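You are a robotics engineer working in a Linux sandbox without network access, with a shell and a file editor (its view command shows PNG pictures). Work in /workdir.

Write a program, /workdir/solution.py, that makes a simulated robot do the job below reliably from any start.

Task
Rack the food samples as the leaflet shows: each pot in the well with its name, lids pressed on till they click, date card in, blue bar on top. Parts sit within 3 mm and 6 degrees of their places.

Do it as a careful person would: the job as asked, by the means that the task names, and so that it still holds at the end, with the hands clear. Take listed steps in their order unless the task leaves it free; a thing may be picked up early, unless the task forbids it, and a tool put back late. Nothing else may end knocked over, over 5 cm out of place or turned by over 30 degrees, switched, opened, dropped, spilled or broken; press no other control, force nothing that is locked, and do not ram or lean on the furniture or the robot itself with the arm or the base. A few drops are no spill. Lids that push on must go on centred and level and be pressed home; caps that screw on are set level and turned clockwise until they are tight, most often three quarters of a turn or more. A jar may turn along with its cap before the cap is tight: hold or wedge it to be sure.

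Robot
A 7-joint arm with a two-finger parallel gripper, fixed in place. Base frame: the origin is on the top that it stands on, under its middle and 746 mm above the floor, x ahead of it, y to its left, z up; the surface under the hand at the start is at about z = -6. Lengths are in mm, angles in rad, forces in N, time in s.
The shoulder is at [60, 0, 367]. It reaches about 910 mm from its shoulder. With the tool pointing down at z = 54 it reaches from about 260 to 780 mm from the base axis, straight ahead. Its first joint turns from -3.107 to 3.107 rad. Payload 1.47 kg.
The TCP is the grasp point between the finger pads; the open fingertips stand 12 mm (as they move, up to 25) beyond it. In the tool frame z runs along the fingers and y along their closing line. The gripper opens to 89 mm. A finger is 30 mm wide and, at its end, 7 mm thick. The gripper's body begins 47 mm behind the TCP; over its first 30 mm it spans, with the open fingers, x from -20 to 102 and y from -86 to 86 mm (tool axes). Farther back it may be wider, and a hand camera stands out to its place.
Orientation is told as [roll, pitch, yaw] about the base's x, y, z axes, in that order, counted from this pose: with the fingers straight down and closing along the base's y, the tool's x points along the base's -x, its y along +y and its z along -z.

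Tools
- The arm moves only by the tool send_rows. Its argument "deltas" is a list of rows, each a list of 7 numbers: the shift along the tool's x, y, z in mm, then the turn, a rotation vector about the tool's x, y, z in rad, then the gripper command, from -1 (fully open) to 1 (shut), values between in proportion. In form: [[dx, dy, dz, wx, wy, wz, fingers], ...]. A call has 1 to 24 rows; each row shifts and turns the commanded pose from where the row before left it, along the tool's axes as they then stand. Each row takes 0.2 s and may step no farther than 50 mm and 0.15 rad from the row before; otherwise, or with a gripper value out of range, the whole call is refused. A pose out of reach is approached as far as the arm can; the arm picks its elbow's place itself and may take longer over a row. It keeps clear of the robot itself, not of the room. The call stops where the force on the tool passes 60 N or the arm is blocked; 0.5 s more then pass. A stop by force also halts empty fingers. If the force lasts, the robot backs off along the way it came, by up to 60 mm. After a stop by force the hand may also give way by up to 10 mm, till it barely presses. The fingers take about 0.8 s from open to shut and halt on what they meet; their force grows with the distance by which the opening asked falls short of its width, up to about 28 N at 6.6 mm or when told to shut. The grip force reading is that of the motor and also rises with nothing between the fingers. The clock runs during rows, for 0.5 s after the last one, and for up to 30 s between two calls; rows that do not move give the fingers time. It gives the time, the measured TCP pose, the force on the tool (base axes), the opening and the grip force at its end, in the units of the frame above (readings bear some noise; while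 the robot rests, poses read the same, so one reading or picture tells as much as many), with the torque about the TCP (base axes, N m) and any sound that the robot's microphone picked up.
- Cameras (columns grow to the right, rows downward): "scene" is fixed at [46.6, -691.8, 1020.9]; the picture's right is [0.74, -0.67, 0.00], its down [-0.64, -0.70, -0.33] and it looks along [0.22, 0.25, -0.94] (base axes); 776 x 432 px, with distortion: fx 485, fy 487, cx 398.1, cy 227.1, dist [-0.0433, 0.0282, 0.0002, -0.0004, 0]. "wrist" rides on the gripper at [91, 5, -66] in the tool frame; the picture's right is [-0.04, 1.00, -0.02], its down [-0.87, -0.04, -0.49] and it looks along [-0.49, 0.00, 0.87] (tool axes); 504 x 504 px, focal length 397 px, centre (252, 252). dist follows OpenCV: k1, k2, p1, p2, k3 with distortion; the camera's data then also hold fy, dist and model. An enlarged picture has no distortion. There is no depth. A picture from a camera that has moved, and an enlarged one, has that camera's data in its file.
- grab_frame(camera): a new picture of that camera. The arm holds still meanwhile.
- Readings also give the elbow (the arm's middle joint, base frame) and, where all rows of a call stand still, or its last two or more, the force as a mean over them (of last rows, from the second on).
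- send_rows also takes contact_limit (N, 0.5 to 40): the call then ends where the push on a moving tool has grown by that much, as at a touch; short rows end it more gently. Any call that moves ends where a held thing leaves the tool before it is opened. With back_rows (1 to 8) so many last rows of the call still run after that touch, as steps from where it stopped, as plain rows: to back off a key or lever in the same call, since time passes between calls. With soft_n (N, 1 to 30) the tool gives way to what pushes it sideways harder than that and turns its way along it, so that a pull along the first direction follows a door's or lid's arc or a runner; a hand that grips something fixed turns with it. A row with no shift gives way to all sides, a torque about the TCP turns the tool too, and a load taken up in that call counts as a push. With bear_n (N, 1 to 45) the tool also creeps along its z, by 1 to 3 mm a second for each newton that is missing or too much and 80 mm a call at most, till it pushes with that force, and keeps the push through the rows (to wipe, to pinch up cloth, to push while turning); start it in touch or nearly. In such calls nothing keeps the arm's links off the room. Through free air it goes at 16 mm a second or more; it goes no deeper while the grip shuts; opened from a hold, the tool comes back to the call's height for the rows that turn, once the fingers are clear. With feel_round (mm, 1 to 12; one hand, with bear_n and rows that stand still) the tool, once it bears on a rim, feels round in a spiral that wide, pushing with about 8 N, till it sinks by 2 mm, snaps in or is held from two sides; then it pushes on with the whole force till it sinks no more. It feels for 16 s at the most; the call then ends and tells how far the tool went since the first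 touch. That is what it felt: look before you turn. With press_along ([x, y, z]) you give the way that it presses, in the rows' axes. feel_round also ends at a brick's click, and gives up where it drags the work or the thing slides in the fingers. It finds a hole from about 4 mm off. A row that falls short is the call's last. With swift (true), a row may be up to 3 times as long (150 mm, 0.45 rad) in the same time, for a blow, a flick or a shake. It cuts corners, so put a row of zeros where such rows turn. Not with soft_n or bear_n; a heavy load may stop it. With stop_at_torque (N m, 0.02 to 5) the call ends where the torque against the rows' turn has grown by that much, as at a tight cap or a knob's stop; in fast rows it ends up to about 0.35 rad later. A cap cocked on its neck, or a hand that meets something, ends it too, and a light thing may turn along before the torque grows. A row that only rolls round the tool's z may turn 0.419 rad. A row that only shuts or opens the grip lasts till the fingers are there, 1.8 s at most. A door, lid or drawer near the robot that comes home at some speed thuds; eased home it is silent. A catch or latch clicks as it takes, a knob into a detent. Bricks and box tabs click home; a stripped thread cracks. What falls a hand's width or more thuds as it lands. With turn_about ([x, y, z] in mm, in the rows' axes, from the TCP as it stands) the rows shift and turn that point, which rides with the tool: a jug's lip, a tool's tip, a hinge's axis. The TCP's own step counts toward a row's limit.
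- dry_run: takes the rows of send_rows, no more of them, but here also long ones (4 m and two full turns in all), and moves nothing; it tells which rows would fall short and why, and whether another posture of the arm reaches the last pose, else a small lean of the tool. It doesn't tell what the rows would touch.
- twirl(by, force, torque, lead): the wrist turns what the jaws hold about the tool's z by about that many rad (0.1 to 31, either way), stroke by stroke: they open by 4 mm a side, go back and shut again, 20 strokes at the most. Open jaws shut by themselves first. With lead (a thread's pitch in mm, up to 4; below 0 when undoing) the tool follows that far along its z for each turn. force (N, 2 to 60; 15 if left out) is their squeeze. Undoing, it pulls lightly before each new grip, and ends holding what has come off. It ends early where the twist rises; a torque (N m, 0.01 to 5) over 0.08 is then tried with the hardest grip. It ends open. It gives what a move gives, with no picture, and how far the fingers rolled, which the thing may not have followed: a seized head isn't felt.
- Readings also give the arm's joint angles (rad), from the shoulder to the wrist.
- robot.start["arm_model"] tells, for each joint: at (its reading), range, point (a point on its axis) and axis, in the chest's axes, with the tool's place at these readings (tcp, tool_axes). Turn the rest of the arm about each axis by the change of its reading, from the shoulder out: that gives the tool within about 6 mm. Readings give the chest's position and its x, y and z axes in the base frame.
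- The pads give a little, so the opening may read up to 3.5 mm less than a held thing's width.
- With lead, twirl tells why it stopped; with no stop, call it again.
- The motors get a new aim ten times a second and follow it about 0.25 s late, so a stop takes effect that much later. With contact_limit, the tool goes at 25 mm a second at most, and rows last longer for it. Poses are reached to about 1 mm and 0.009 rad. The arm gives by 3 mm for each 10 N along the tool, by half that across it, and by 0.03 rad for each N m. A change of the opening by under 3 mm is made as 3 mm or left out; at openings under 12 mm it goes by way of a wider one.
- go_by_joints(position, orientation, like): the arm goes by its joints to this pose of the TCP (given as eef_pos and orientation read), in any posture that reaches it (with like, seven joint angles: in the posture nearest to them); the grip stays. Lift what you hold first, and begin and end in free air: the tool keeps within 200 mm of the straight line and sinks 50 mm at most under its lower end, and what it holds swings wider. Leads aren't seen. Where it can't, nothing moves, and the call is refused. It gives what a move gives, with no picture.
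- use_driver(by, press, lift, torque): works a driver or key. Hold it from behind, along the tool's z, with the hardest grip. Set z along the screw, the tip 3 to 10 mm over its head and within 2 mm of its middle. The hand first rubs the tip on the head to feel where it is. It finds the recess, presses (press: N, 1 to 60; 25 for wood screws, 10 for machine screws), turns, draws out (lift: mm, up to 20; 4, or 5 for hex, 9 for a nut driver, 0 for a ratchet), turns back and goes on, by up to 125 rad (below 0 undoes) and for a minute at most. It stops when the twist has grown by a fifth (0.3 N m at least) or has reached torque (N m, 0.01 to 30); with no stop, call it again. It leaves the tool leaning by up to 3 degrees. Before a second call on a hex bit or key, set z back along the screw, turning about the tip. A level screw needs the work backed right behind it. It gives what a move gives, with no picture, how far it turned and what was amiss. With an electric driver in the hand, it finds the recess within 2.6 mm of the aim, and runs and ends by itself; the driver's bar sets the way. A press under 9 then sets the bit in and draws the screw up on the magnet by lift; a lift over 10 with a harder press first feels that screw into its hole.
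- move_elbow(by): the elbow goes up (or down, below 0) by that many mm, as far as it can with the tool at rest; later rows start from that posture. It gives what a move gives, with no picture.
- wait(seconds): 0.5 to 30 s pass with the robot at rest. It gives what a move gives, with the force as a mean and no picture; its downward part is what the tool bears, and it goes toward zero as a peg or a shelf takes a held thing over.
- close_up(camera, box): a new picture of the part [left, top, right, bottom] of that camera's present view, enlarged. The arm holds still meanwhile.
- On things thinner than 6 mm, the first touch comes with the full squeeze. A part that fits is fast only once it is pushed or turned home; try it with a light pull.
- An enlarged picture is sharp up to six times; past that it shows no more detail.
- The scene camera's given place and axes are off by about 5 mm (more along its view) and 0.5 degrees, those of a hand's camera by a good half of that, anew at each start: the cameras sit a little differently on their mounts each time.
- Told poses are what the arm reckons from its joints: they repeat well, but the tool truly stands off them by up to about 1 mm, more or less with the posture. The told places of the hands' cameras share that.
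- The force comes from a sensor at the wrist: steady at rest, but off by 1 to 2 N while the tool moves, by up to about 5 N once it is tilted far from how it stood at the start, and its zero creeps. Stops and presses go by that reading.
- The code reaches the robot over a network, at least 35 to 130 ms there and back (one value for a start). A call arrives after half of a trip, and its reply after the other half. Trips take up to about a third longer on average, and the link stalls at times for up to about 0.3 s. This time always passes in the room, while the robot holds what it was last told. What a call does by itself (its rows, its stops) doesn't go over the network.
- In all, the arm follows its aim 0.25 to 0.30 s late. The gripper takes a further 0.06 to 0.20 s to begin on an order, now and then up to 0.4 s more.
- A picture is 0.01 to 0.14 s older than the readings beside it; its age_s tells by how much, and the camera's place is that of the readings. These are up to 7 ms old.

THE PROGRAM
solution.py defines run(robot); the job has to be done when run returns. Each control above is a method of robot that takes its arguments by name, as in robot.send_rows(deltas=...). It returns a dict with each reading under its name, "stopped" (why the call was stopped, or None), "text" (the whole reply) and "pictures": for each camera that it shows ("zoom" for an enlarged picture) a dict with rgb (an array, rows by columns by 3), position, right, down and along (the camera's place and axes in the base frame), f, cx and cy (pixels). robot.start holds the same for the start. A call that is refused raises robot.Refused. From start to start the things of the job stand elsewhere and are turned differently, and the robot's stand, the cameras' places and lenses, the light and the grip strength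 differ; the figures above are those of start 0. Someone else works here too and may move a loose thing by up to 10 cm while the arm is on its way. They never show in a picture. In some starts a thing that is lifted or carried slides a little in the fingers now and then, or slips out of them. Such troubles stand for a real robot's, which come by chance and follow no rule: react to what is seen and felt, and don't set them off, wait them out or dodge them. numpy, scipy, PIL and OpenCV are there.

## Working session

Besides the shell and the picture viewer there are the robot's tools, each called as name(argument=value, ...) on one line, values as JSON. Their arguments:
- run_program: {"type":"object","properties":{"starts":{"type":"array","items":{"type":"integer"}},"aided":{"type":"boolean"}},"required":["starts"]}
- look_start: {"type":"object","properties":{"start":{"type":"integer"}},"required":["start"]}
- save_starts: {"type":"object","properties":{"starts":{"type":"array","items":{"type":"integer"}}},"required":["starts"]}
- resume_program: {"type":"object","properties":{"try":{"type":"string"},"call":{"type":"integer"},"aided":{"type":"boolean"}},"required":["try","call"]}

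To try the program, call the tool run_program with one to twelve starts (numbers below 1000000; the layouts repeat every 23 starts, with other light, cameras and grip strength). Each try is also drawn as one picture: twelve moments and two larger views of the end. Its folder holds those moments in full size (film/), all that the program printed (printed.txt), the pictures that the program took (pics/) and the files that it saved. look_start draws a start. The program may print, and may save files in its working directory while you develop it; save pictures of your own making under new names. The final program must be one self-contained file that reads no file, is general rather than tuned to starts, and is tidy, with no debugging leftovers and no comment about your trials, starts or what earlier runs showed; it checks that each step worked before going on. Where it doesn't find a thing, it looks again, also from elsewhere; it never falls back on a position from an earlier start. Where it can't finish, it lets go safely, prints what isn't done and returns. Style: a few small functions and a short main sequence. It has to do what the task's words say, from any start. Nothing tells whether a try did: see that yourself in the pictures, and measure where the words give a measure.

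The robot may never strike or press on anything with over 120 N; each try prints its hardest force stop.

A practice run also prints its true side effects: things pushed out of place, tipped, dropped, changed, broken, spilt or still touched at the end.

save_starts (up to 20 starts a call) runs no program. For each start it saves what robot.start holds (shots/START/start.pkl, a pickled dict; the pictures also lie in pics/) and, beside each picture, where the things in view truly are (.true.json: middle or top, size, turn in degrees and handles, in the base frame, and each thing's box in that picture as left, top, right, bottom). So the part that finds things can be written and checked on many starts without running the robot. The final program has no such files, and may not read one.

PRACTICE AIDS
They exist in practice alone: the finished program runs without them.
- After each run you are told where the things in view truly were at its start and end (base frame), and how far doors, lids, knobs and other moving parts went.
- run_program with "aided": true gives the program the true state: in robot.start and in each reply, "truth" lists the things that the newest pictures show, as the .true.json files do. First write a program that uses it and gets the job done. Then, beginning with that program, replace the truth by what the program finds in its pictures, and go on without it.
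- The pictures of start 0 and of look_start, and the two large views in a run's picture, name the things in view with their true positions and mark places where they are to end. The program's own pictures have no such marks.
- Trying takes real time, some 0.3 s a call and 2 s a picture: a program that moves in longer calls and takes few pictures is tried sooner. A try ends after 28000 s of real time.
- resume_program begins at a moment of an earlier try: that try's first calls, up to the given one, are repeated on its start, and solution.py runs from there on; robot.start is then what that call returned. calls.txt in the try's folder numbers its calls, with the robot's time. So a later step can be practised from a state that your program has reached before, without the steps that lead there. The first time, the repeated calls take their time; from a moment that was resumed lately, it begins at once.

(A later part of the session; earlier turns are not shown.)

```bash
cd /workdir/dev; cat src/a_motion.py src/b_camera.py src/c_things.py
```

```text
"""Racks the food samples: pots into their wells, lids clicked on, date card in, keeper bar on top.

Lengths are in mm. A pose of the hand is (x, y, z, heading, pitch): the hand camera stands out toward
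the heading, the fingers lean that way by the pitch, and their closing line is always level.
"""
from dataclasses import dataclass
from itertools import combinations, product

import cv2
import numpy as np
from scipy import ndimage
from scipy.optimize import least_squares, linear_sum_assignment
from scipy.spatial.transform import Rotation

# ---------------------------------------------------------------- the robot

SHOULDER = np.array([60.0, 0.0, 367.0])
WRIST_BACK, WRIST_ASIDE = 247.0, 76.0
WRIST_NEAR, WRIST_FAR = 165.0, 644.0
FULL_OPEN = 88.9
MAX_SPIN = 2.7
UP = np.array([0.0, 0.0, 1.0])


class Trouble(Exception):
    """A step did not work."""


def wrap(angle):
    return (angle + np.pi) % (2 * np.pi) - np.pi


def way(angle):
    return np.stack([np.cos(angle), np.sin(angle), 0 * angle], -1)


def turn(yaw, pitch=0.0, roll=0.0):
    angles = np.stack(np.broadcast_arrays(roll, pitch, yaw), -1)
    return Rotation.from_euler("xyz", angles.reshape(-1, 3)).as_matrix().reshape(*angles.shape, 3)


def axes(pose):
    """The tool's axes (columns) at one pose or at many."""
    return turn(pose[..., 3], -pose[..., 4], np.pi)


def bearing(point):
    """Distance and direction from the arm's first joint."""
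    x, y = point[..., 0] - SHOULDER[0], point[..., 1]
    return np.hypot(x, y), np.arctan2(y, x)


def spin(pose):
    """How far the last joint stands from the middle of its range."""
    return wrap(pose[..., 3] - bearing(pose)[1])


def wrist(pose):
    return pose[..., :3] - WRIST_BACK * axes(pose)[..., 2]


def stretch(pose):
    """The distance from the shoulder to the end of the forearm."""
    along, arm = axes(pose)[..., 2], wrist(pose) - SHOULDER
    ahead = np.sum(arm * along, -1)
    aside = np.linalg.norm(arm - ahead[..., None] * along, axis=-1)
    return np.hypot(ahead, aside - WRIST_ASIDE)


def shifted(pose, step):
    return pose + step @ np.eye(3, 5)


def backed(pose, distance):
    return shifted(pose, -distance * axes(pose)[..., 2])


def sweep(start, end, count):
    """Poses from start to end round the base, the last joint keeping off its stop."""
    ends = [np.r_[bearing(p), p[2], spin(p), p[4]] for p in (start, end)]
    reach, angle, z, twist, pitch = np.linspace(*ends, count).T
    return np.c_[SHOULDER[0] + reach * np.cos(angle), reach * np.sin(angle), z, angle + twist, pitch]


class Arm:
    """Turns poses into rows and keeps the last readings."""

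    def __init__(self, robot):
        self.robot = robot
        self.width = FULL_OPEN
        self.sounds = ""
        self.note(robot.start, resync=True)

    def note(self, reply, resync=False):
        self.reply = reply
        self.sounds += str(reply.get("heard", ""))
        self.at = np.array(reply["eef_pos"], float)
        self.axes = turn(*reply["orientation"][::-1]) @ np.diag([-1.0, 1.0, -1.0])
        if resync:
            self.aim, self.aim_axes = self.at, self.axes
        elif reply["stopped"]:
            self.aim = self.at
            if "measured" in reply["stopped"] or np.abs(self.axes - self.aim_axes).max() > 0.015:
                self.aim_axes = self.axes
        return reply["stopped"]

    @property
    def pose(self):
        yaw, pitch, _ = Rotation.from_matrix(self.axes).as_euler("ZYX")
        return np.r_[self.at, yaw, -pitch]

    @property
    def holds(self):
        return self.reply["opening"] > self.width + (1.5 if self.width else 0.2)

    def row(self, step=(0, 0, 0), twist=(0, 0, 0)):
        return [float(v) for v in (*step, *twist, 1 - 2 * self.width / FULL_OPEN)]

    def rows_to(self, poses, pace):
        """The rows through these poses, and the aim after each."""
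        rows, aims, at, now = [], [], self.aim, self.aim_axes
        for pose in np.atleast_2d(poses):
            step, twist = pose[:3] - at, Rotation.from_matrix(now.T @ axes(pose)).as_rotvec()
            count = 1 + int(max(np.linalg.norm(step) / pace, np.linalg.norm(twist) / 0.145))
            for _ in range(count):
                rows.append(self.row(now.T @ step / count, twist / count))
                at, now = at + step / count, now @ Rotation.from_rotvec(twist / count).as_matrix()
                aims.append((at, now))
        return rows, aims

    def send(self, poses, pace=40.0, **options):
        """Moves through the poses; gives the reason of a stop, if there was one."""
        rows, aims = self.rows_to(poses, pace)
        for first in range(0, len(rows), 24):
            self.aim, self.aim_axes = aims[first:first + 24][-1]
            if self.note(self.robot.send_rows(deltas=rows[first:first + 24], **options)):
                break
        return self.reply["stopped"]

    def move(self, poses, pace=40.0):
        """A move through free air, which has to arrive."""
        stopped = self.send(poses, pace)
        if stopped or np.linalg.norm(self.at - self.aim) > 6:
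            self.note(self.reply, resync=True)
            raise Trouble(f"the hand did not arrive ({stopped})")

    def touch(self, pose, force=3.0, pace=4.0):
        """Goes gently toward the pose and tells whether it met something."""
        return bool(self.send(pose, pace, contact_limit=force))

    def stay(self, count=1, **options):
        return self.note(self.robot.send_rows(deltas=[self.row()] * count, **options))

    def rest(self):
        """Lets the arm settle in free air, where it shows how true the reckoned aim is."""
        self.stay()
        self.aim = self.aim + (self.at - self.aim) * np.where(np.abs(self.at - self.aim) > 1.2, 1.0, 0.3)

    def bear(self, force, count=3, **options):
        """Pushes straight down with this force."""
        return self.stay(count, bear_n=force, press_along=(-UP @ self.axes).tolist(), **options)

    def grip(self, width):
        """Sets the fingers and gives the opening that they came to."""
        self.width = min(width, FULL_OPEN)
        self.stay()
        return self.reply["opening"]

    def unwind(self, pose):
        """Goes to a pose in free air in the plain posture, elbow up."""
        like = [float(bearing(pose)[1]), 0.0, 0.0, 1.8, 0.0, 1.0, float(-spin(pose))]
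        angles = Rotation.from_matrix(axes(pose) @ np.diag([-1.0, 1.0, -1.0])).as_euler("xyz")
        try:
            reply = self.robot.go_by_joints(position=pose[:3].tolist(), orientation=angles.tolist(), like=like)
        except self.robot.Refused:
            return self.move(sweep(self.pose, pose, 20)[1:])
        self.aim, self.aim_axes = pose[:3], axes(pose)
        self.note(reply)


# ---------------------------------------------------------------- pictures

PLAN_STEP = 2.0


def fingertip(opening):
    """How far the fingertips stand beyond the TCP; they swing on links of 55 mm."""
    return np.sqrt(55.0 ** 2 - (opening / 2 - 9) ** 2) - 30


def ramp(value, low, high):
    return np.clip((value - low) / (high - low), 0, 1)


class View:
    """A picture of the hand camera. mount corrects its told place (mm) and axes (mrad)."""

    def __init__(self, picture, tool_axes, opening, mount, white):
        self.picture, self.tool_axes = picture, tool_axes
        self.rgb = np.float32(picture["rgb"] / white)
        self.remount(mount)
        self.clear = self.beside_fingers(opening)

    def remount(self, mount):
        told = np.stack([self.picture[key] for key in ("right", "down", "along")], 1)
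        self.eye = self.picture["position"] + self.tool_axes @ mount[:3]
        self.axes = told @ Rotation.from_rotvec(mount[3:] / 1000).as_matrix()

    def beside_fingers(self, opening):
        mask = np.ones(self.rgb.shape[:2], np.uint8)
        for side in (-1, 1):
            corners = [(x, side * (opening / 2 + y), fingertip(opening) - back) for x in (-18, 18)
                       for y, back in ((-2, -3), (10, -3), (-2, 55), (40, 55))]
            pixels = self.project(self.picture["tcp"] + corners @ self.tool_axes.T)
            cv2.fillConvexPoly(mask, cv2.convexHull(pixels.astype(np.int32)), 0)
        return mask

    def project(self, points):
        local = (points - self.eye) @ self.axes
        middle = np.array([self.picture["cx"], self.picture["cy"]]) - 0.5
        return middle + self.picture["f"] * local[..., :2] / np.maximum(local[..., 2:], 1.0)

    def read(self, pixels):
        """The colours at a table of pixels, and which of them are in plain sight."""
        pixels = np.clip(pixels, -9, 9999).astype(np.float32)
        return (cv2.remap(self.rgb, pixels, None, cv2.INTER_LINEAR, borderMode=cv2.BORDER_REPLICATE),
                cv2.remap(self.clear, pixels, None, cv2.INTER_NEAREST) > 0)

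    def colours(self, points):
        rgb, seen = self.read(self.project(points).reshape(-1, points.shape[-2], 2))
        return rgb.reshape(points.shape), seen.reshape(points.shape[:-1])

    def plan(self, height):
        """The picture laid onto the level plane at this height: points, colours, what is in sight."""
        far = (height - self.eye[2]) / min(self.axes[2, 2], -0.3)
        line = np.arange(-0.7 * far - 40, 0.7 * far + 40, PLAN_STEP)
        x, y, _ = self.eye + far * self.axes[:, 2]
        points = np.stack(np.meshgrid(x + line, y + line, height), -1)[:, :, 0]
        return (points, *self.colours(points))

    def edges(self, outline, reach, contrast):
        """Looks across an outline for the picture's edges: their pixels, normals and which were found."""
        points, along, outward = outline
        pixels = self.project(points)
        normal = (self.project(points + along) - pixels)[:, ::-1] * [1, -1]
        normal /= np.linalg.norm(normal, axis=1, keepdims=True) + 1e-9
        normal[np.sum((self.project(points + outward) - pixels) * normal, 1) < 0] *= -1
        scale = self.picture["f"] / np.median(np.linalg.norm(points - self.eye, axis=1))
        steps = np.arange(-1, 1.001, 0.25 / max(reach * scale, 2)) * max(reach * scale, 2)
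        line = pixels[:, None] + steps[:, None] * normal[:, None]
        aside = normal[:, None, ::-1] * [1, -1]
        inner, outer = (np.mean([self.read(line + side * normal[:, None] + k * aside)[0] for k in (-1, 0, 1)], 0)
                        for side in (-1, 1))
        strength = ndimage.gaussian_filter1d(contrast(inner, outer), 2, axis=1, mode="nearest")
        best = np.argmax(strength * (1 - 0.3 * (steps / steps[0]) ** 2), 1)
        rows = np.arange(len(best))
        seen = self.read(line)[1].all(1)
        found = seen & (strength[rows, best] > 1) & (best > 0) & (best < len(steps) - 1)
        return line[rows, best], normal, found, seen


def tones(rgb):
    """Hue in degrees, saturation and brightness."""
    hsv = cv2.cvtColor(np.float32(rgb).reshape(-1, 1, 3), cv2.COLOR_RGB2HSV).reshape(np.shape(rgb))
    return np.moveaxis(hsv, -1, 0)


def any_step(inner, outer):
    return np.linalg.norm(np.log((outer + 15) / (inner + 15)), axis=-1) / 0.06


def dark_inside(inner, outer):
    return np.log((outer.mean(-1) + 60) / (inner.mean(-1) + 60)) / 0.04


def tinted(*weights):
    """A contrast for things whose red, green and blue stand out from the ground with these weights."""
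    return lambda inner, outer: np.log((inner + 25) / (outer + 25)) @ weights


def circle(middle, radius, angles=np.linspace(0, 2 * np.pi, 36, endpoint=False)):
    """A level circle as an outline: points, directions along it and directions outward."""
    return np.stack([middle + radius * way(angles), way(angles + np.pi / 2), way(angles)])


def stroke(start, end, outward, count=10):
    start, end = np.array(start, float), np.array(end, float)
    points = start + np.linspace(0.08, 0.92, count)[:, None] * (end - start)
    return np.stack(np.broadcast_arrays(points, (end - start) / np.linalg.norm(end - start), outward))


def oblong(middle, a, b, counts=(12, 3)):
    """The outline of a rectangle with the half sides a and b (vectors)."""
    middle, a, b = np.array(middle, float), np.array(a, float), np.array(b, float)
    return np.hstack([stroke(middle + v - u, middle + v + u, v / np.linalg.norm(v), n)
                      for u, w, n in ((a, b, counts[0]), (b, a, counts[1])) for v in (w, -w)])


def fit(views, model, guess, leeway, reaches):
    """Moves a model's numbers till its outlines lie on the pictures' edges.

    model(numbers, view) gives (outline, contrast) pairs; reaches are the search widths of the rounds.
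    Gives the numbers and the share of the visible outline that matches.
    """
    guess = numbers = np.array(guess, float)
    for reach in reaches:
        marks = [[view.edges(outline, reach, contrast) for outline, contrast in model(numbers, view)] for view in views]

        def misses(values):
            return np.concatenate([np.sum((view.project(outline[0]) - pixels) * normal, 1)[found]
                                   for view, parts in zip(views, marks)
                                   for (outline, _), (pixels, normal, found, _) in zip(model(values, view), parts)])

        def costs(values):
            miss, width = misses(values), max(0.6, reach / 3)
            return np.r_[np.sign(miss) * np.sqrt(np.log1p((miss / width) ** 2)), (values - guess) / leeway]

        numbers = least_squares(costs, numbers, x_scale=leeway, max_nfev=15, ftol=1e-4).x
    visible = sum(part[3].sum() for parts in marks for part in parts)
    return numbers, np.sum(np.abs(misses(numbers)) < 1.5) / max(visible, 20)



# ---------------------------------------------------------------- the things
# Shapes are given for a rack whose wells are 58 mm apart; all parts share the rack's scale.
# A thing's own frame has its origin under its middle; x runs along the rack and the card, and across the bar.

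FOODS = ("stew", "rice", "peas", "beetroot", "custard")
WELL_PITCH, WELL_RADIUS, BLOCK_TOP = 58.0, 20.7, 34.0
SLOT = np.array([0.0, 45.0, 36.0])
WELLS = np.array([[WELL_PITCH * i, 0.0, BLOCK_TOP] for i in range(-2, 3)])
STRIPS = WELLS + [0.0, -38.2, -27.0]
LEAFLET_LEAN = 0.505

# Boxes with rounded corners: x, y, half length, half width, corner radius, bottom, top.
SOLIDS = {
    "pot": [(0, 0, 0, 0, 21, 0, 56)],
    "lid": [(0, 0, 0, 0, 24.4, 0, 13.5)],
    "card": [(0, 0, 28, 1.5, 0, 0, 110)],
    "stand": [(0, 0, 40, 22, 0, 0, 24)],
    "bar": [(0, 0, 16, 170, 0, 0, 9), (0, 0, 0, 0, 11, 0, 31)],
    "rack": [(0, -2, 172, 60, 0, 0, 7), (0, 0, 147, 30, 0, 0, 34), (0, 45, 36.5, 9, 0, 0, 36),
             (-158, 0, 0, 0, 7, 0, 89), (158, 0, 0, 0, 7, 0, 89)],
    "leaflet": [(0, 0, 210, 4, 0, 0, 297)],
    "robot": [(-3, 48, 138, 173, 0, 68, 100), (0, 0, 0, 0, 105, -20, 100), (60, 0, 0, 0, 70, 100, 430),
              (-110, 180, 0, 0, 40, 100, 1200)],
}
# How a thing is held: its width, the height of the grip on it, and how far the fingertips reach below that.
GRIPS = {"pot": (42.0, 49.5, 19.0), "lid": (48.7, 8.0, 5.5), "card": (3.0, 94.0, 18.0), "bar": (22.0, 21.0, 8.5)}


@dataclass(eq=False)
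class Thing:
    name: str
    foot: np.ndarray
    yaw: float = 0.0
    scale: float = 1.0
    pitch: float = 0.0
    roll: float = 0.0

    @property
    def kind(self):
        return "pot" if self.name in FOODS else self.name

    @property
    def axes(self):
        return turn(self.yaw, self.pitch, self.roll)

    def at(self, points):
        return self.foot + self.scale * np.asarray(points) @ self.axes.T

    def local(self, points):
        return (points - self.foot) @ self.axes / self.scale

    def outline(self, *parts):
        outline = np.hstack(parts)
        return np.stack([self.at(outline[0]), *(outline[1:] @ self.axes.T)])

    def nudged(self, change):
        """A copy that is moved along its own x, y, z and turned by yaw, pitch (about its grip) and roll."""
        yaw, pitch, roll = np.add([self.yaw, self.pitch, self.roll], change[3:])
        foot = self.foot + turn(self.yaw) @ change[:3]
        if change[4]:
            foot += (turn(yaw, self.pitch) - turn(yaw, pitch))[:, 2] * GRIPS[self.kind][1] * self.scale
        return Thing(self.name, foot, yaw, self.scale, pitch, roll)

    def distance(self, points):
        """How far the points are from the thing; below zero inside it."""
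        boxes, local = np.array(SOLIDS[self.kind]), self.local(points)[..., None, :]
        off = np.abs(local[..., :2] - boxes[:, :2]) - boxes[:, 2:4]
        beside = beyond(off[..., 0], off[..., 1]) - boxes[:, 4]
        over = np.maximum(boxes[:, 5] - local[..., 2], local[..., 2] - boxes[:, 6])
        return self.scale * beyond(beside, over).min(-1)


def beyond(a, b):
    return np.hypot(np.maximum(a, 0), np.maximum(b, 0)) + np.minimum(np.maximum(a, b), 0)


def box_outline(eye, box):
    """The silhouette of a box as seen from the eye."""
    x, y, length, width, _, bottom, top = box
    middle, half = np.array([x, y, (top + bottom) / 2]), np.array([length, width, (top - bottom) / 2])
    faces = np.vstack([np.eye(3), -np.eye(3)])
    shown = faces @ (eye - middle) > np.abs(faces) @ half
    strokes = []
    for front, back in product(faces[shown], faces[~shown]):
        edge, along = middle + (front + back) * half, np.cross(front, back) * half
        if along.any():
            strokes.append(stroke(edge - along, edge + along, front + back, 3 + int(np.abs(along).max() / 4)))
    return np.hstack(strokes)


def drum_outline(eye, heights, radii):
    """The silhouette of a round thing: near side of its foot, its flanks, far side of its top."""
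    facing, half = np.arctan2(eye[1], eye[0]), np.arccos(min(radii[0] / np.hypot(*eye[:2]), 1))
    spread = np.linspace(-0.95, 0.95, 20)
    parts = [circle(heights[0] * UP, radii[0], facing + half * spread[1:-1]),
             circle(heights[-1] * UP, radii[-1], facing + np.pi + (np.pi - half) * spread)]
    for side in way(facing + np.array([-half, half])):
        low, high = (radii[i] * side + heights[i] * UP for i in (0, 1))
        parts.append(stroke(low, high, side, int(heights[1] / 4)))
    return np.hstack(parts if half > 0.3 else parts[1:2])


RACK_EDGES = np.hstack([oblong([0, 0, BLOCK_TOP], [146.8, 0, 0], [0, 30, 0], (40, 12)),
                        oblong(SLOT, [36.4, 0, 0], [0, 9.1, 0])])
SLOT_EDGES = oblong(SLOT, [29, 0, 0], [0, 2.3, 0], (12, 1))
WELL_EDGES = np.hstack([circle(well, WELL_RADIUS) for well in WELLS])
LEAFLET_EDGES = oblong([0, 0, 150], [210, 0, 0], [0, 0, 148], (12, 10))
FOOD_EDGE = circle(40.3 * UP, 18.3)


def outlines(thing, view):
    """The edges that a thing shows in a view, in its own frame, each with its kind of contrast."""
    eye = thing.local(view.eye)
    if thing.kind == "rack":
        return [(WELL_EDGES, dark_inside), (SLOT_EDGES, dark_inside), (RACK_EDGES, any_step)]
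    if thing.kind == "pot":
        far = FOOD_EDGE[:, FOOD_EDGE[2] @ eye < 10]
        return [(drum_outline(eye, (1, 42, 55.8), (19.6, 19.6, 20.3)), any_step), (far, any_step)]
    if thing.kind == "lid":
        return [(drum_outline(eye, (0, 13.2), (24.2, 23.8)), tinted(10, -10, 0))]
    if thing.kind == "leaflet":
        return [(LEAFLET_EDGES, any_step)]
    contrast = {"bar": tinted(-10, 0, 10), "stand": tinted(35, -35, 0), "card": any_step}[thing.kind]
    return [(box_outline(eye, SOLIDS[thing.kind][0]), contrast)]


def refine(thing, views, leeway, reaches=(6, 4, 2, 1.2)):
    """Fits a thing to the pictures, within a leeway for its x, y, z, yaw, pitch and roll."""
    shapes = {view: outlines(thing, view) for view in views}
    free = np.eye(6)[np.nonzero(leeway)]

    def model(values, view):
        moved = thing.nudged(values @ free)
        return [(moved.outline(shape), contrast) for shape, contrast in shapes[view]]

    values, match = fit(views, model, np.zeros(len(free)), free @ leeway, reaches)
    return thing.nudged(values @ free), match


def calibrate(views, rack):
    """Fits the rack and the camera's mount together to views from several sides."""
    def model(values, view):
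        view.remount(values[5:])
        moved = Thing("rack", values[:3], *values[3:5])
        return [(moved.outline(shape), contrast) for shape, contrast in outlines(moved, view)]

    leeway, values = [20, 20, 20, 0.1, 0.1, 3, 3, 3, 5, 5, 5], [*rack.foot, rack.yaw, rack.scale]
    values, _ = fit(views, lambda *case: model(*case)[:1], values + [0] * 6, leeway, (14, 10, 6))
    values, match = fit(views, model, [*values[:5]] + [0] * 6, leeway, (6, 4, 3, 1.5, 1.5))
    return Thing("rack", values[:3], *values[3:5]), values[5:], match
```

```bash
cd /workdir/dev; cat src/d_find.py src/e_plan.py
```

```text
# ---------------------------------------------------------------- finding things

# What a thing shows from above: the outline of its top, and the turns to try it in.
TOPS = {
    "pot": (FOOD_EDGE, [0.0]),
    "lid": (circle(13.2 * UP, 24.3), [0.0]),
    "stand": (oblong([0, 0, 24], [40, 0, 0], [0, 22, 0], (20, 12)), np.arange(0, np.pi, 0.13)),
    "bar": (oblong([0, 0, 9], [0, 170, 0], [16, 0, 0], (30, 12)), np.arange(0, np.pi, 0.05)),
}
# The look of that top and its spread: hue, saturation, mottling, and brightness and redness against the table.
LOOKS = {
    "stew": ((24, 0.82, 0.45, -0.35, 0.15), (5, 0.12, 0.10, 0.25, 0.05)),
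    "rice": ((43, 0.20, 0.12, 0.10, -0.07), (10, 0.07, 0.05, 0.25, 0.10)),
    "peas": ((95, 0.82, 0.35, -0.50, -0.15), (10, 0.18, 0.15, 0.35, 0.05)),
    "beetroot": ((-25, 0.78, 0.45, -0.55, 0.15), (12, 0.20, 0.25, 0.30, 0.05)),
    "custard": ((48, 0.90, 0.04, 0.38, 0.05), (5, 0.12, 0.05, 0.20, 0.15)),
    "lid": ((4, 0.90, 0.02, 0.33, 0.15), (8, 0.15, 0.06, 0.35, 0.05)),
    "stand": ((33, 0.76, 0.10, 0.05, 0.15), (7, 0.14, 0.40, 0.35, 0.035)),
    "bar": ((215, 0.88, 0.05, 0.25, -0.15), (8, 0.15, 0.20, 0.50, 0.05)),
}


def mean_over(image, seen, kernel):
    """The mean of the visible part under a kernel, and the share that is visible."""
    kernel, seen = np.float32(kernel) / np.sum(kernel), np.float32(seen)
    share = cv2.filter2D(seen, -1, kernel, borderType=cv2.BORDER_CONSTANT)
    total = cv2.filter2D(np.float32(image) * seen, -1, kernel, borderType=cv2.BORDER_CONSTANT)
    return total / np.maximum(share, 1e-3), share


def ring(inner, outer):
    line = np.arange(-(outer // PLAN_STEP), outer // PLAN_STEP + 1) * PLAN_STEP
    radius = np.hypot(*np.meshgrid(line, line))
    return (radius >= inner) & (radius <= outer)


def peaks(score, least):
    """Places of the local maxima, best first."""
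    places = np.argwhere((score > least) & (score == ndimage.maximum_filter(score, 15)))
    return sorted(map(tuple, places), key=lambda place: -score[place])[:80]


def spot_rack(view):
    """Looks for five dark wells in a row, with the blue card holder behind them."""
    points, rgb, seen = view.plan(BLOCK_TOP - 6)
    light = np.log(rgb.min(-1) + 20)
    inside, share = mean_over(light, seen, ring(0, 15))
    hollow = (mean_over(light, seen, ring(23, 28))[0] - inside) * (share > 0.9)
    best, rack = 0.25, None
    for first, last in combinations(peaks(hollow, 0.25), 2):
        span = points[last] - points[first]
        scale = np.linalg.norm(span) / (4 * WELL_PITCH)
        row = hollow[tuple(np.linspace(first, last, 9).round().astype(int).T)]
        score = min(row[::2].min(), row[::2].min() - row[1::2].max())
        if not 0.8 < scale < 1.2 or score < best:
            continue
        for yaw in np.arctan2(span[1], span[0]) + np.array([0, np.pi]):
            guess = Thing("rack", points[first] + span / 2 - BLOCK_TOP * scale * UP, yaw, scale)
            red, _, blue = view.colours(guess.at(SLOT_EDGES[0]))[0].mean(0)
            if blue > 1.5 * red:
                best, rack = score, guess
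    return rack


def spot_leaflet(views, rack):
    """Tries the white sheet in all places behind the rack."""
    grid = np.mgrid[-300:301:15, 60:380:10, -0.5:0.51:0.06].reshape(3, -1).T
    feet, axes_ = rack.at(grid * [1, 1, 0]), turn(rack.yaw + grid[:, 2], 0.0, -LEAFLET_LEAN)
    inner, outer = (feet[:, None] + rack.scale * (LEAFLET_EDGES[0] + off * LEAFLET_EDGES[2]) @ axes_.swapaxes(1, 2)
                    for off in (-11, 11))
    score = np.zeros(len(grid))
    for view in views:
        (paper, seen), (ground, seen_too) = view.colours(inner), view.colours(outer)
        score += np.sum((ramp(tones(ground)[1], 0.1, 0.25) - ramp(tones(paper)[1], 0.1, 0.25)) * (seen & seen_too), 1)
    best = np.argmax(score)
    leaflet = Thing("leaflet", feet[best], rack.yaw + grid[best, 2], rack.scale, roll=-LEAFLET_LEAN)
    return refine(leaflet, views, (10, 10, 0, 0.05, 0, 0.02), (12, 8, 4))[0]


def outline_scores(rgb, seen, outline, yaws):
    """How well a level outline fits the edges of a plan at each place, and in which turn."""
    light = np.log(rgb + 15)
    slope = np.sum((cv2.Sobel(light, -1, 1, 0) + 1j * cv2.Sobel(light, -1, 0, 1)) ** 2, -1)
    slope *= ndimage.binary_erosion(seen) / (np.abs(slope) + 0.15)
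    half = int(np.linalg.norm(outline[0, :, :2], axis=1).max() / PLAN_STEP) + 1
    slope = np.pad(np.dstack([slope.real, slope.imag]).astype(np.float32), [(half, half), (half, half), (0, 0)])
    scores = []
    for yaw in yaws:
        points, _, outward = outline @ turn(yaw).T
        columns, rows = np.round(points[:, :2].T / PLAN_STEP).astype(int) + half
        kernel = np.zeros((2 * half + 1, 2 * half + 1, 2), np.float32)
        np.add.at(kernel, (rows, columns), way(2 * np.arctan2(outward[:, 1], outward[:, 0]))[:, :2] / len(rows))
        scores.append(cv2.matchTemplate(slope, kernel, cv2.TM_CCORR))
    return np.max(scores, 0), np.take(yaws, np.argmax(scores, 0))


def unlikeness(view, thing):
    """How far the colours at a thing's place are from those that it should have."""
    points, _, outward = TOPS[thing.kind][0]
    inside = view.colours(thing.at(np.vstack([points - depth * outward for depth in (4, 7, 11)])))[0] + 1
    table = np.median(view.colours(thing.at(points + 14 * outward))[0], 0) + 1
    colour = inside.mean(0) if thing.kind == "pot" else np.median(inside, 0)
    hue, saturation, value = tones(colour)
    usual, spread = np.array(LOOKS[thing.name])
    redness = np.clip(np.log(colour[0] / colour[1] * table[1] / table[0]), -0.15, 0.15)
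    off = [hue, saturation, inside.mean(1).std() / inside.mean(), np.log(value / table.max()), redness] - usual
    off[0] = (off[0] + 180) % 360 - 180
    return np.sum((off / spread) ** 2)


def sightings(view, rack, kind):
    """Things of this kind that seem to stand on the table in this view, each with a score."""
    outline, yaws = TOPS[kind]
    top = rack.scale * outline[0, 0, 2]
    points, rgb, seen = view.plan(rack.foot[2] + top)
    scores, turns = outline_scores(rgb, seen, outline * rack.scale, yaws)
    for place, name in product(peaks(scores, 0.36), FOODS if kind == "pot" else [kind]):
        thing = Thing(name, points[place] - top * UP, turns[place], rack.scale)
        yield scores[place] - 0.03 * unlikeness(view, thing), thing


def spot(views, rack, kind, others):
    """The things of a kind in these views, surest first; others are known things, which may hide them."""
    found = []
    for view in views:
        for score, thing in sightings(view, rack, kind):
            ray = np.linspace(thing.at([0, 0, TOPS[kind][0][0, 0, 2]]), view.eye, 80)
            if score > 0.33 and all(other.distance(ray).min() > 4 for other in others):
                found.append((score, thing))
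    things = []
    for score, thing in sorted(found, key=lambda pair: -pair[0]):
        if all(other.distance(thing.foot) > 10 for other in things):
            thing.score = score  # DEV
            things.append(thing)
    return things


def white_of(view, rack):
    """The colour cast, from the rack's white block."""
    between = (WELLS[:-1] + WELLS[1:]) / 2 + np.array([[[0, y, 0]] for y in (-22, -15, 15, 22)])
    white = np.median(view.colours(rack.at(between))[0], (0, 1))
    return white / white.mean()


def read_strips(views, rack, white):
    """The food that each well is for, by the colour strip at its name."""
    view = min(views, key=lambda view: max(rack.local(view.eye)[1], -30) - 99 * view.colours(rack.at(STRIPS))[1].sum())
    points = STRIPS[:, None] + np.linspace(-20, 20, 9)[:, None] * [1, 0, 0]
    hue, saturation, _ = tones(np.median(view.colours(rack.at(points))[0], 1) / white)
    usual = np.array([LOOKS[food][0] for food in FOODS])
    apart = (saturation * np.exp(1j * np.radians(hue)))[:, None] - usual[:, 1] * np.exp(1j * np.radians(usual[:, 0]))
    return [FOODS[i] for i in linear_sum_assignment(np.abs(apart) ** 2)[1]]


# ---------------------------------------------------------------- choosing poses and ways
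# A load is a thing in the hand's frame: origin at the TCP, x toward the camera, z against the fingers.

HEADINGS = np.linspace(-np.pi, np.pi, 24, endpoint=False)
PITCHES = np.arange(-8, 12) / 10
BARRED = 1000.0
HOVER = 70.0


def hand_frame(pose):
    return turn(pose[..., 3], -pose[..., 4])


def in_room(load, pose):
    return Thing(load.name, pose[:3] + hand_frame(pose) @ load.foot, pose[3] + load.yaw, load.scale, load.pitch - pose[4])


def in_hand(thing, pose):
    return Thing(thing.name, (thing.foot - pose[:3]) @ hand_frame(pose), wrap(thing.yaw - pose[3]), thing.scale,
                 thing.pitch + pose[4])


def grip_on(thing, pitch):
    """The load that an upright thing makes when the fingers take it with this pitch."""
    width, height, depth = thing.scale * np.array(GRIPS[thing.kind])
    corner = 0.0
    if thing.kind in ("lid", "bar"):
        corner = np.clip(-30 * pitch, -9, 9)
        depth = (depth - (15 - abs(corner)) * abs(np.sin(pitch))) / np.cos(pitch)
    else:
        depth *= max(np.cos(pitch) ** 2, 0.4)
    foot = [corner, 0, depth - fingertip(width)] - height * turn(0.0, pitch)[:, 2]
    return Thing(thing.name, foot, 0.0, thing.scale, pitch)


def poses_for(load, foot, yaws):
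    """The poses that hold a load upright on a spot, one for each yaw."""
    poses = np.stack(np.broadcast_arrays(*foot, yaws - load.yaw, load.pitch), -1)
    return shifted(poses, -hand_frame(poses) @ load.foot)


def balls(width, load):
    """Balls (x, y, z, radius) that cover the hand and its load."""
    y, tip = width / 2, -fingertip(width)
    side = [(x, y + 4, tip + 4, 4) for x in (-12, 0, 12)] + [(x, y + 7, tip + 22, 7) for x in (-9, 9)]
    side += [(0, y + 15, tip + 45, 16), (0, y + 24, 66, 20), (0, 25, 105, 38), (0, 10, 160, 55), (0, 0, 230, 65),
             (84, 30, 70, 22), (84, 8, 70, 22), (60, 10, 115, 40)]
    parts = [side, np.multiply(side, [1, -1, 1, 1])]
    if load:
        _, _, length, breadth, corner, bottom, top = SOLIDS[load.kind][0]
        lines = [np.linspace(-half, half, 3 + int(half / 8)) for half in (length + 0.8 * corner, breadth + 0.8 * corner)]
        parts.append(load.at(list(product(*lines, (bottom, top)))) @ np.eye(3, 4))
    return np.vstack(parts)


def clearance(poses, things, width, load=None):
    """The least gap between the hand and the things, for each pose."""
    cover = balls(width, load)
    middles = poses[..., None, :3] + cover[:, :3] @ hand_frame(poses).swapaxes(-1, -2)
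    return np.min([(thing.distance(middles) - cover[:, 3]).min(-1) for thing in things], 0)


def strain(poses):
    """How awkward poses are for the arm."""
    reach, twist = stretch(poses), np.abs(spin(poses))
    radius, angle = bearing(wrist(poses))
    barred = (reach < WRIST_NEAR) | (reach > WRIST_FAR) | (twist > MAX_SPIN) | (radius < 190)
    return (BARRED * barred + 6 * ramp(reach, 250, WRIST_NEAR) ** 2 + 4 * ramp(reach, 625, WRIST_FAR)
            + 3 * ramp(radius, 290, 190) + 8 * ramp(angle, 1.85, 2.2) + 2 * (twist / MAX_SPIN) ** 3)


def effort(poses, things, width):
    """The cost of working at poses: strain, and crowding there and on the way in."""
    steps = np.stack([backed(poses, distance) for distance in (0, HOVER / 2, HOVER)])
    gap = clearance(steps, things, width).min(0)
    return strain(steps).max(0) + 5 * ramp(gap, 25, 0) ** 2 + 20 * ramp(gap, 2, -4) + BARRED * (gap < -4)


def easiest(poses, things, width):
    costs = effort(poses, things, width)
    return costs.min(), poses[np.argmin(costs)]


def jaws_for(thing, spare):
    return thing.scale * GRIPS[thing.kind][0] + 2 * spare


def seat_pose(load, seat, things, flips):
    return easiest(poses_for(load, seat.foot, seat.yaw + np.pi * np.array(flips)), things, jaws_for(load, 5))


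def plan_grasp(thing, seat, things):
    """The best load and pose to take a thing with, and its pose at the seat: None if it needs a new grip first."""
    options = []
    for pitch, flip in product(PITCHES, (0, 1)):
        load = grip_on(thing, pitch)
        yaws = HEADINGS if thing.kind in ("pot", "lid") else np.array([thing.yaw + np.pi * flip])
        taking, grasp = easiest(poses_for(load, thing.foot, yaws), things, jaws_for(thing, 11))
        seating, pose = seat_pose(load, seat, things, [flip])
        options.append((taking, seating + 25 * abs(pitch), load, grasp, pose))
    detour = min(option[1] for option in options) + (4 if thing.kind in ("pot", "lid") else BARRED)
    options += [(taking, detour + 3 * abs(load.pitch), load, grasp, None) for taking, _, load, grasp, _ in options]
    taking, seating, load, grasp, pose = min(options, key=lambda option: option[0] + option[1])
    if taking + seating >= BARRED:
        raise Trouble(f"no way to take the {thing.name}")
    return load, grasp, pose


def free_spot(near, things):
    """A roomy place in easy reach; it lies between things that stand on the table, and so on the table."""
    feet = [near] + [thing.foot for thing in things]
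    spots = np.vstack([np.linspace(a, b, 9)[1:-1] for a, b in combinations(feet, 2)])
    spots[:, 2] = near[2]
    room = np.min([thing.distance(spots) for thing in things], 0)
    poses = np.c_[spots + 40 * UP, bearing(spots)[1], 0 * room]
    awkward = 3 * strain(poses) + 3 * ramp(stretch(poses), 540, 620)
    return spots[np.argmin(awkward + 10 * ramp(room, 90, 30) + np.linalg.norm(spots - near, axis=1) / 150)]


def route(start, goal, things, width, load):
    """Poses from start to goal, raised wherever the hand or its load would come near a thing."""
    stride, margin = (20.0, 14.0) if load else (38.0, 35.0)
    steps = np.abs(np.diff(sweep(start, goal, 30), axis=0))
    count = 2 + int(max(np.linalg.norm(steps[:, :3], axis=1).sum(), 280 * np.hypot(*steps[:, 3:].T).sum()) / stride)
    path, lifts, index = sweep(start, goal, count), np.arange(0.0, 300.0, 10.0), np.arange(count)
    if not load and count > 4:
        path[:, 2] = np.maximum(path[:, 2], 130)
    gaps = clearance(shifted(path[:, None], lifts[:, None] * UP), things, width, load)
    wanted = np.minimum(gaps[0, 0] + 0.25 * stride * index, gaps[-1, 0] + 0.25 * stride * index[::-1])
    wanted = np.minimum(np.minimum(wanted, margin), gaps.max(1)) - 0.5
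    need = lifts[np.argmax(gaps >= wanted[:, None], 1)]
    path[:, 2] += np.max(need - stride * np.maximum(np.abs(index - index[:, None]) - 1, 0), 1)
    beyond_reach = np.minimum(np.maximum(stretch(path) - 632, 0), 10 * np.minimum(index, index[::-1]))
    path[:, :3] -= beyond_reach[:, None] * way(bearing(path)[1])
    return np.vstack([path, goal])
```

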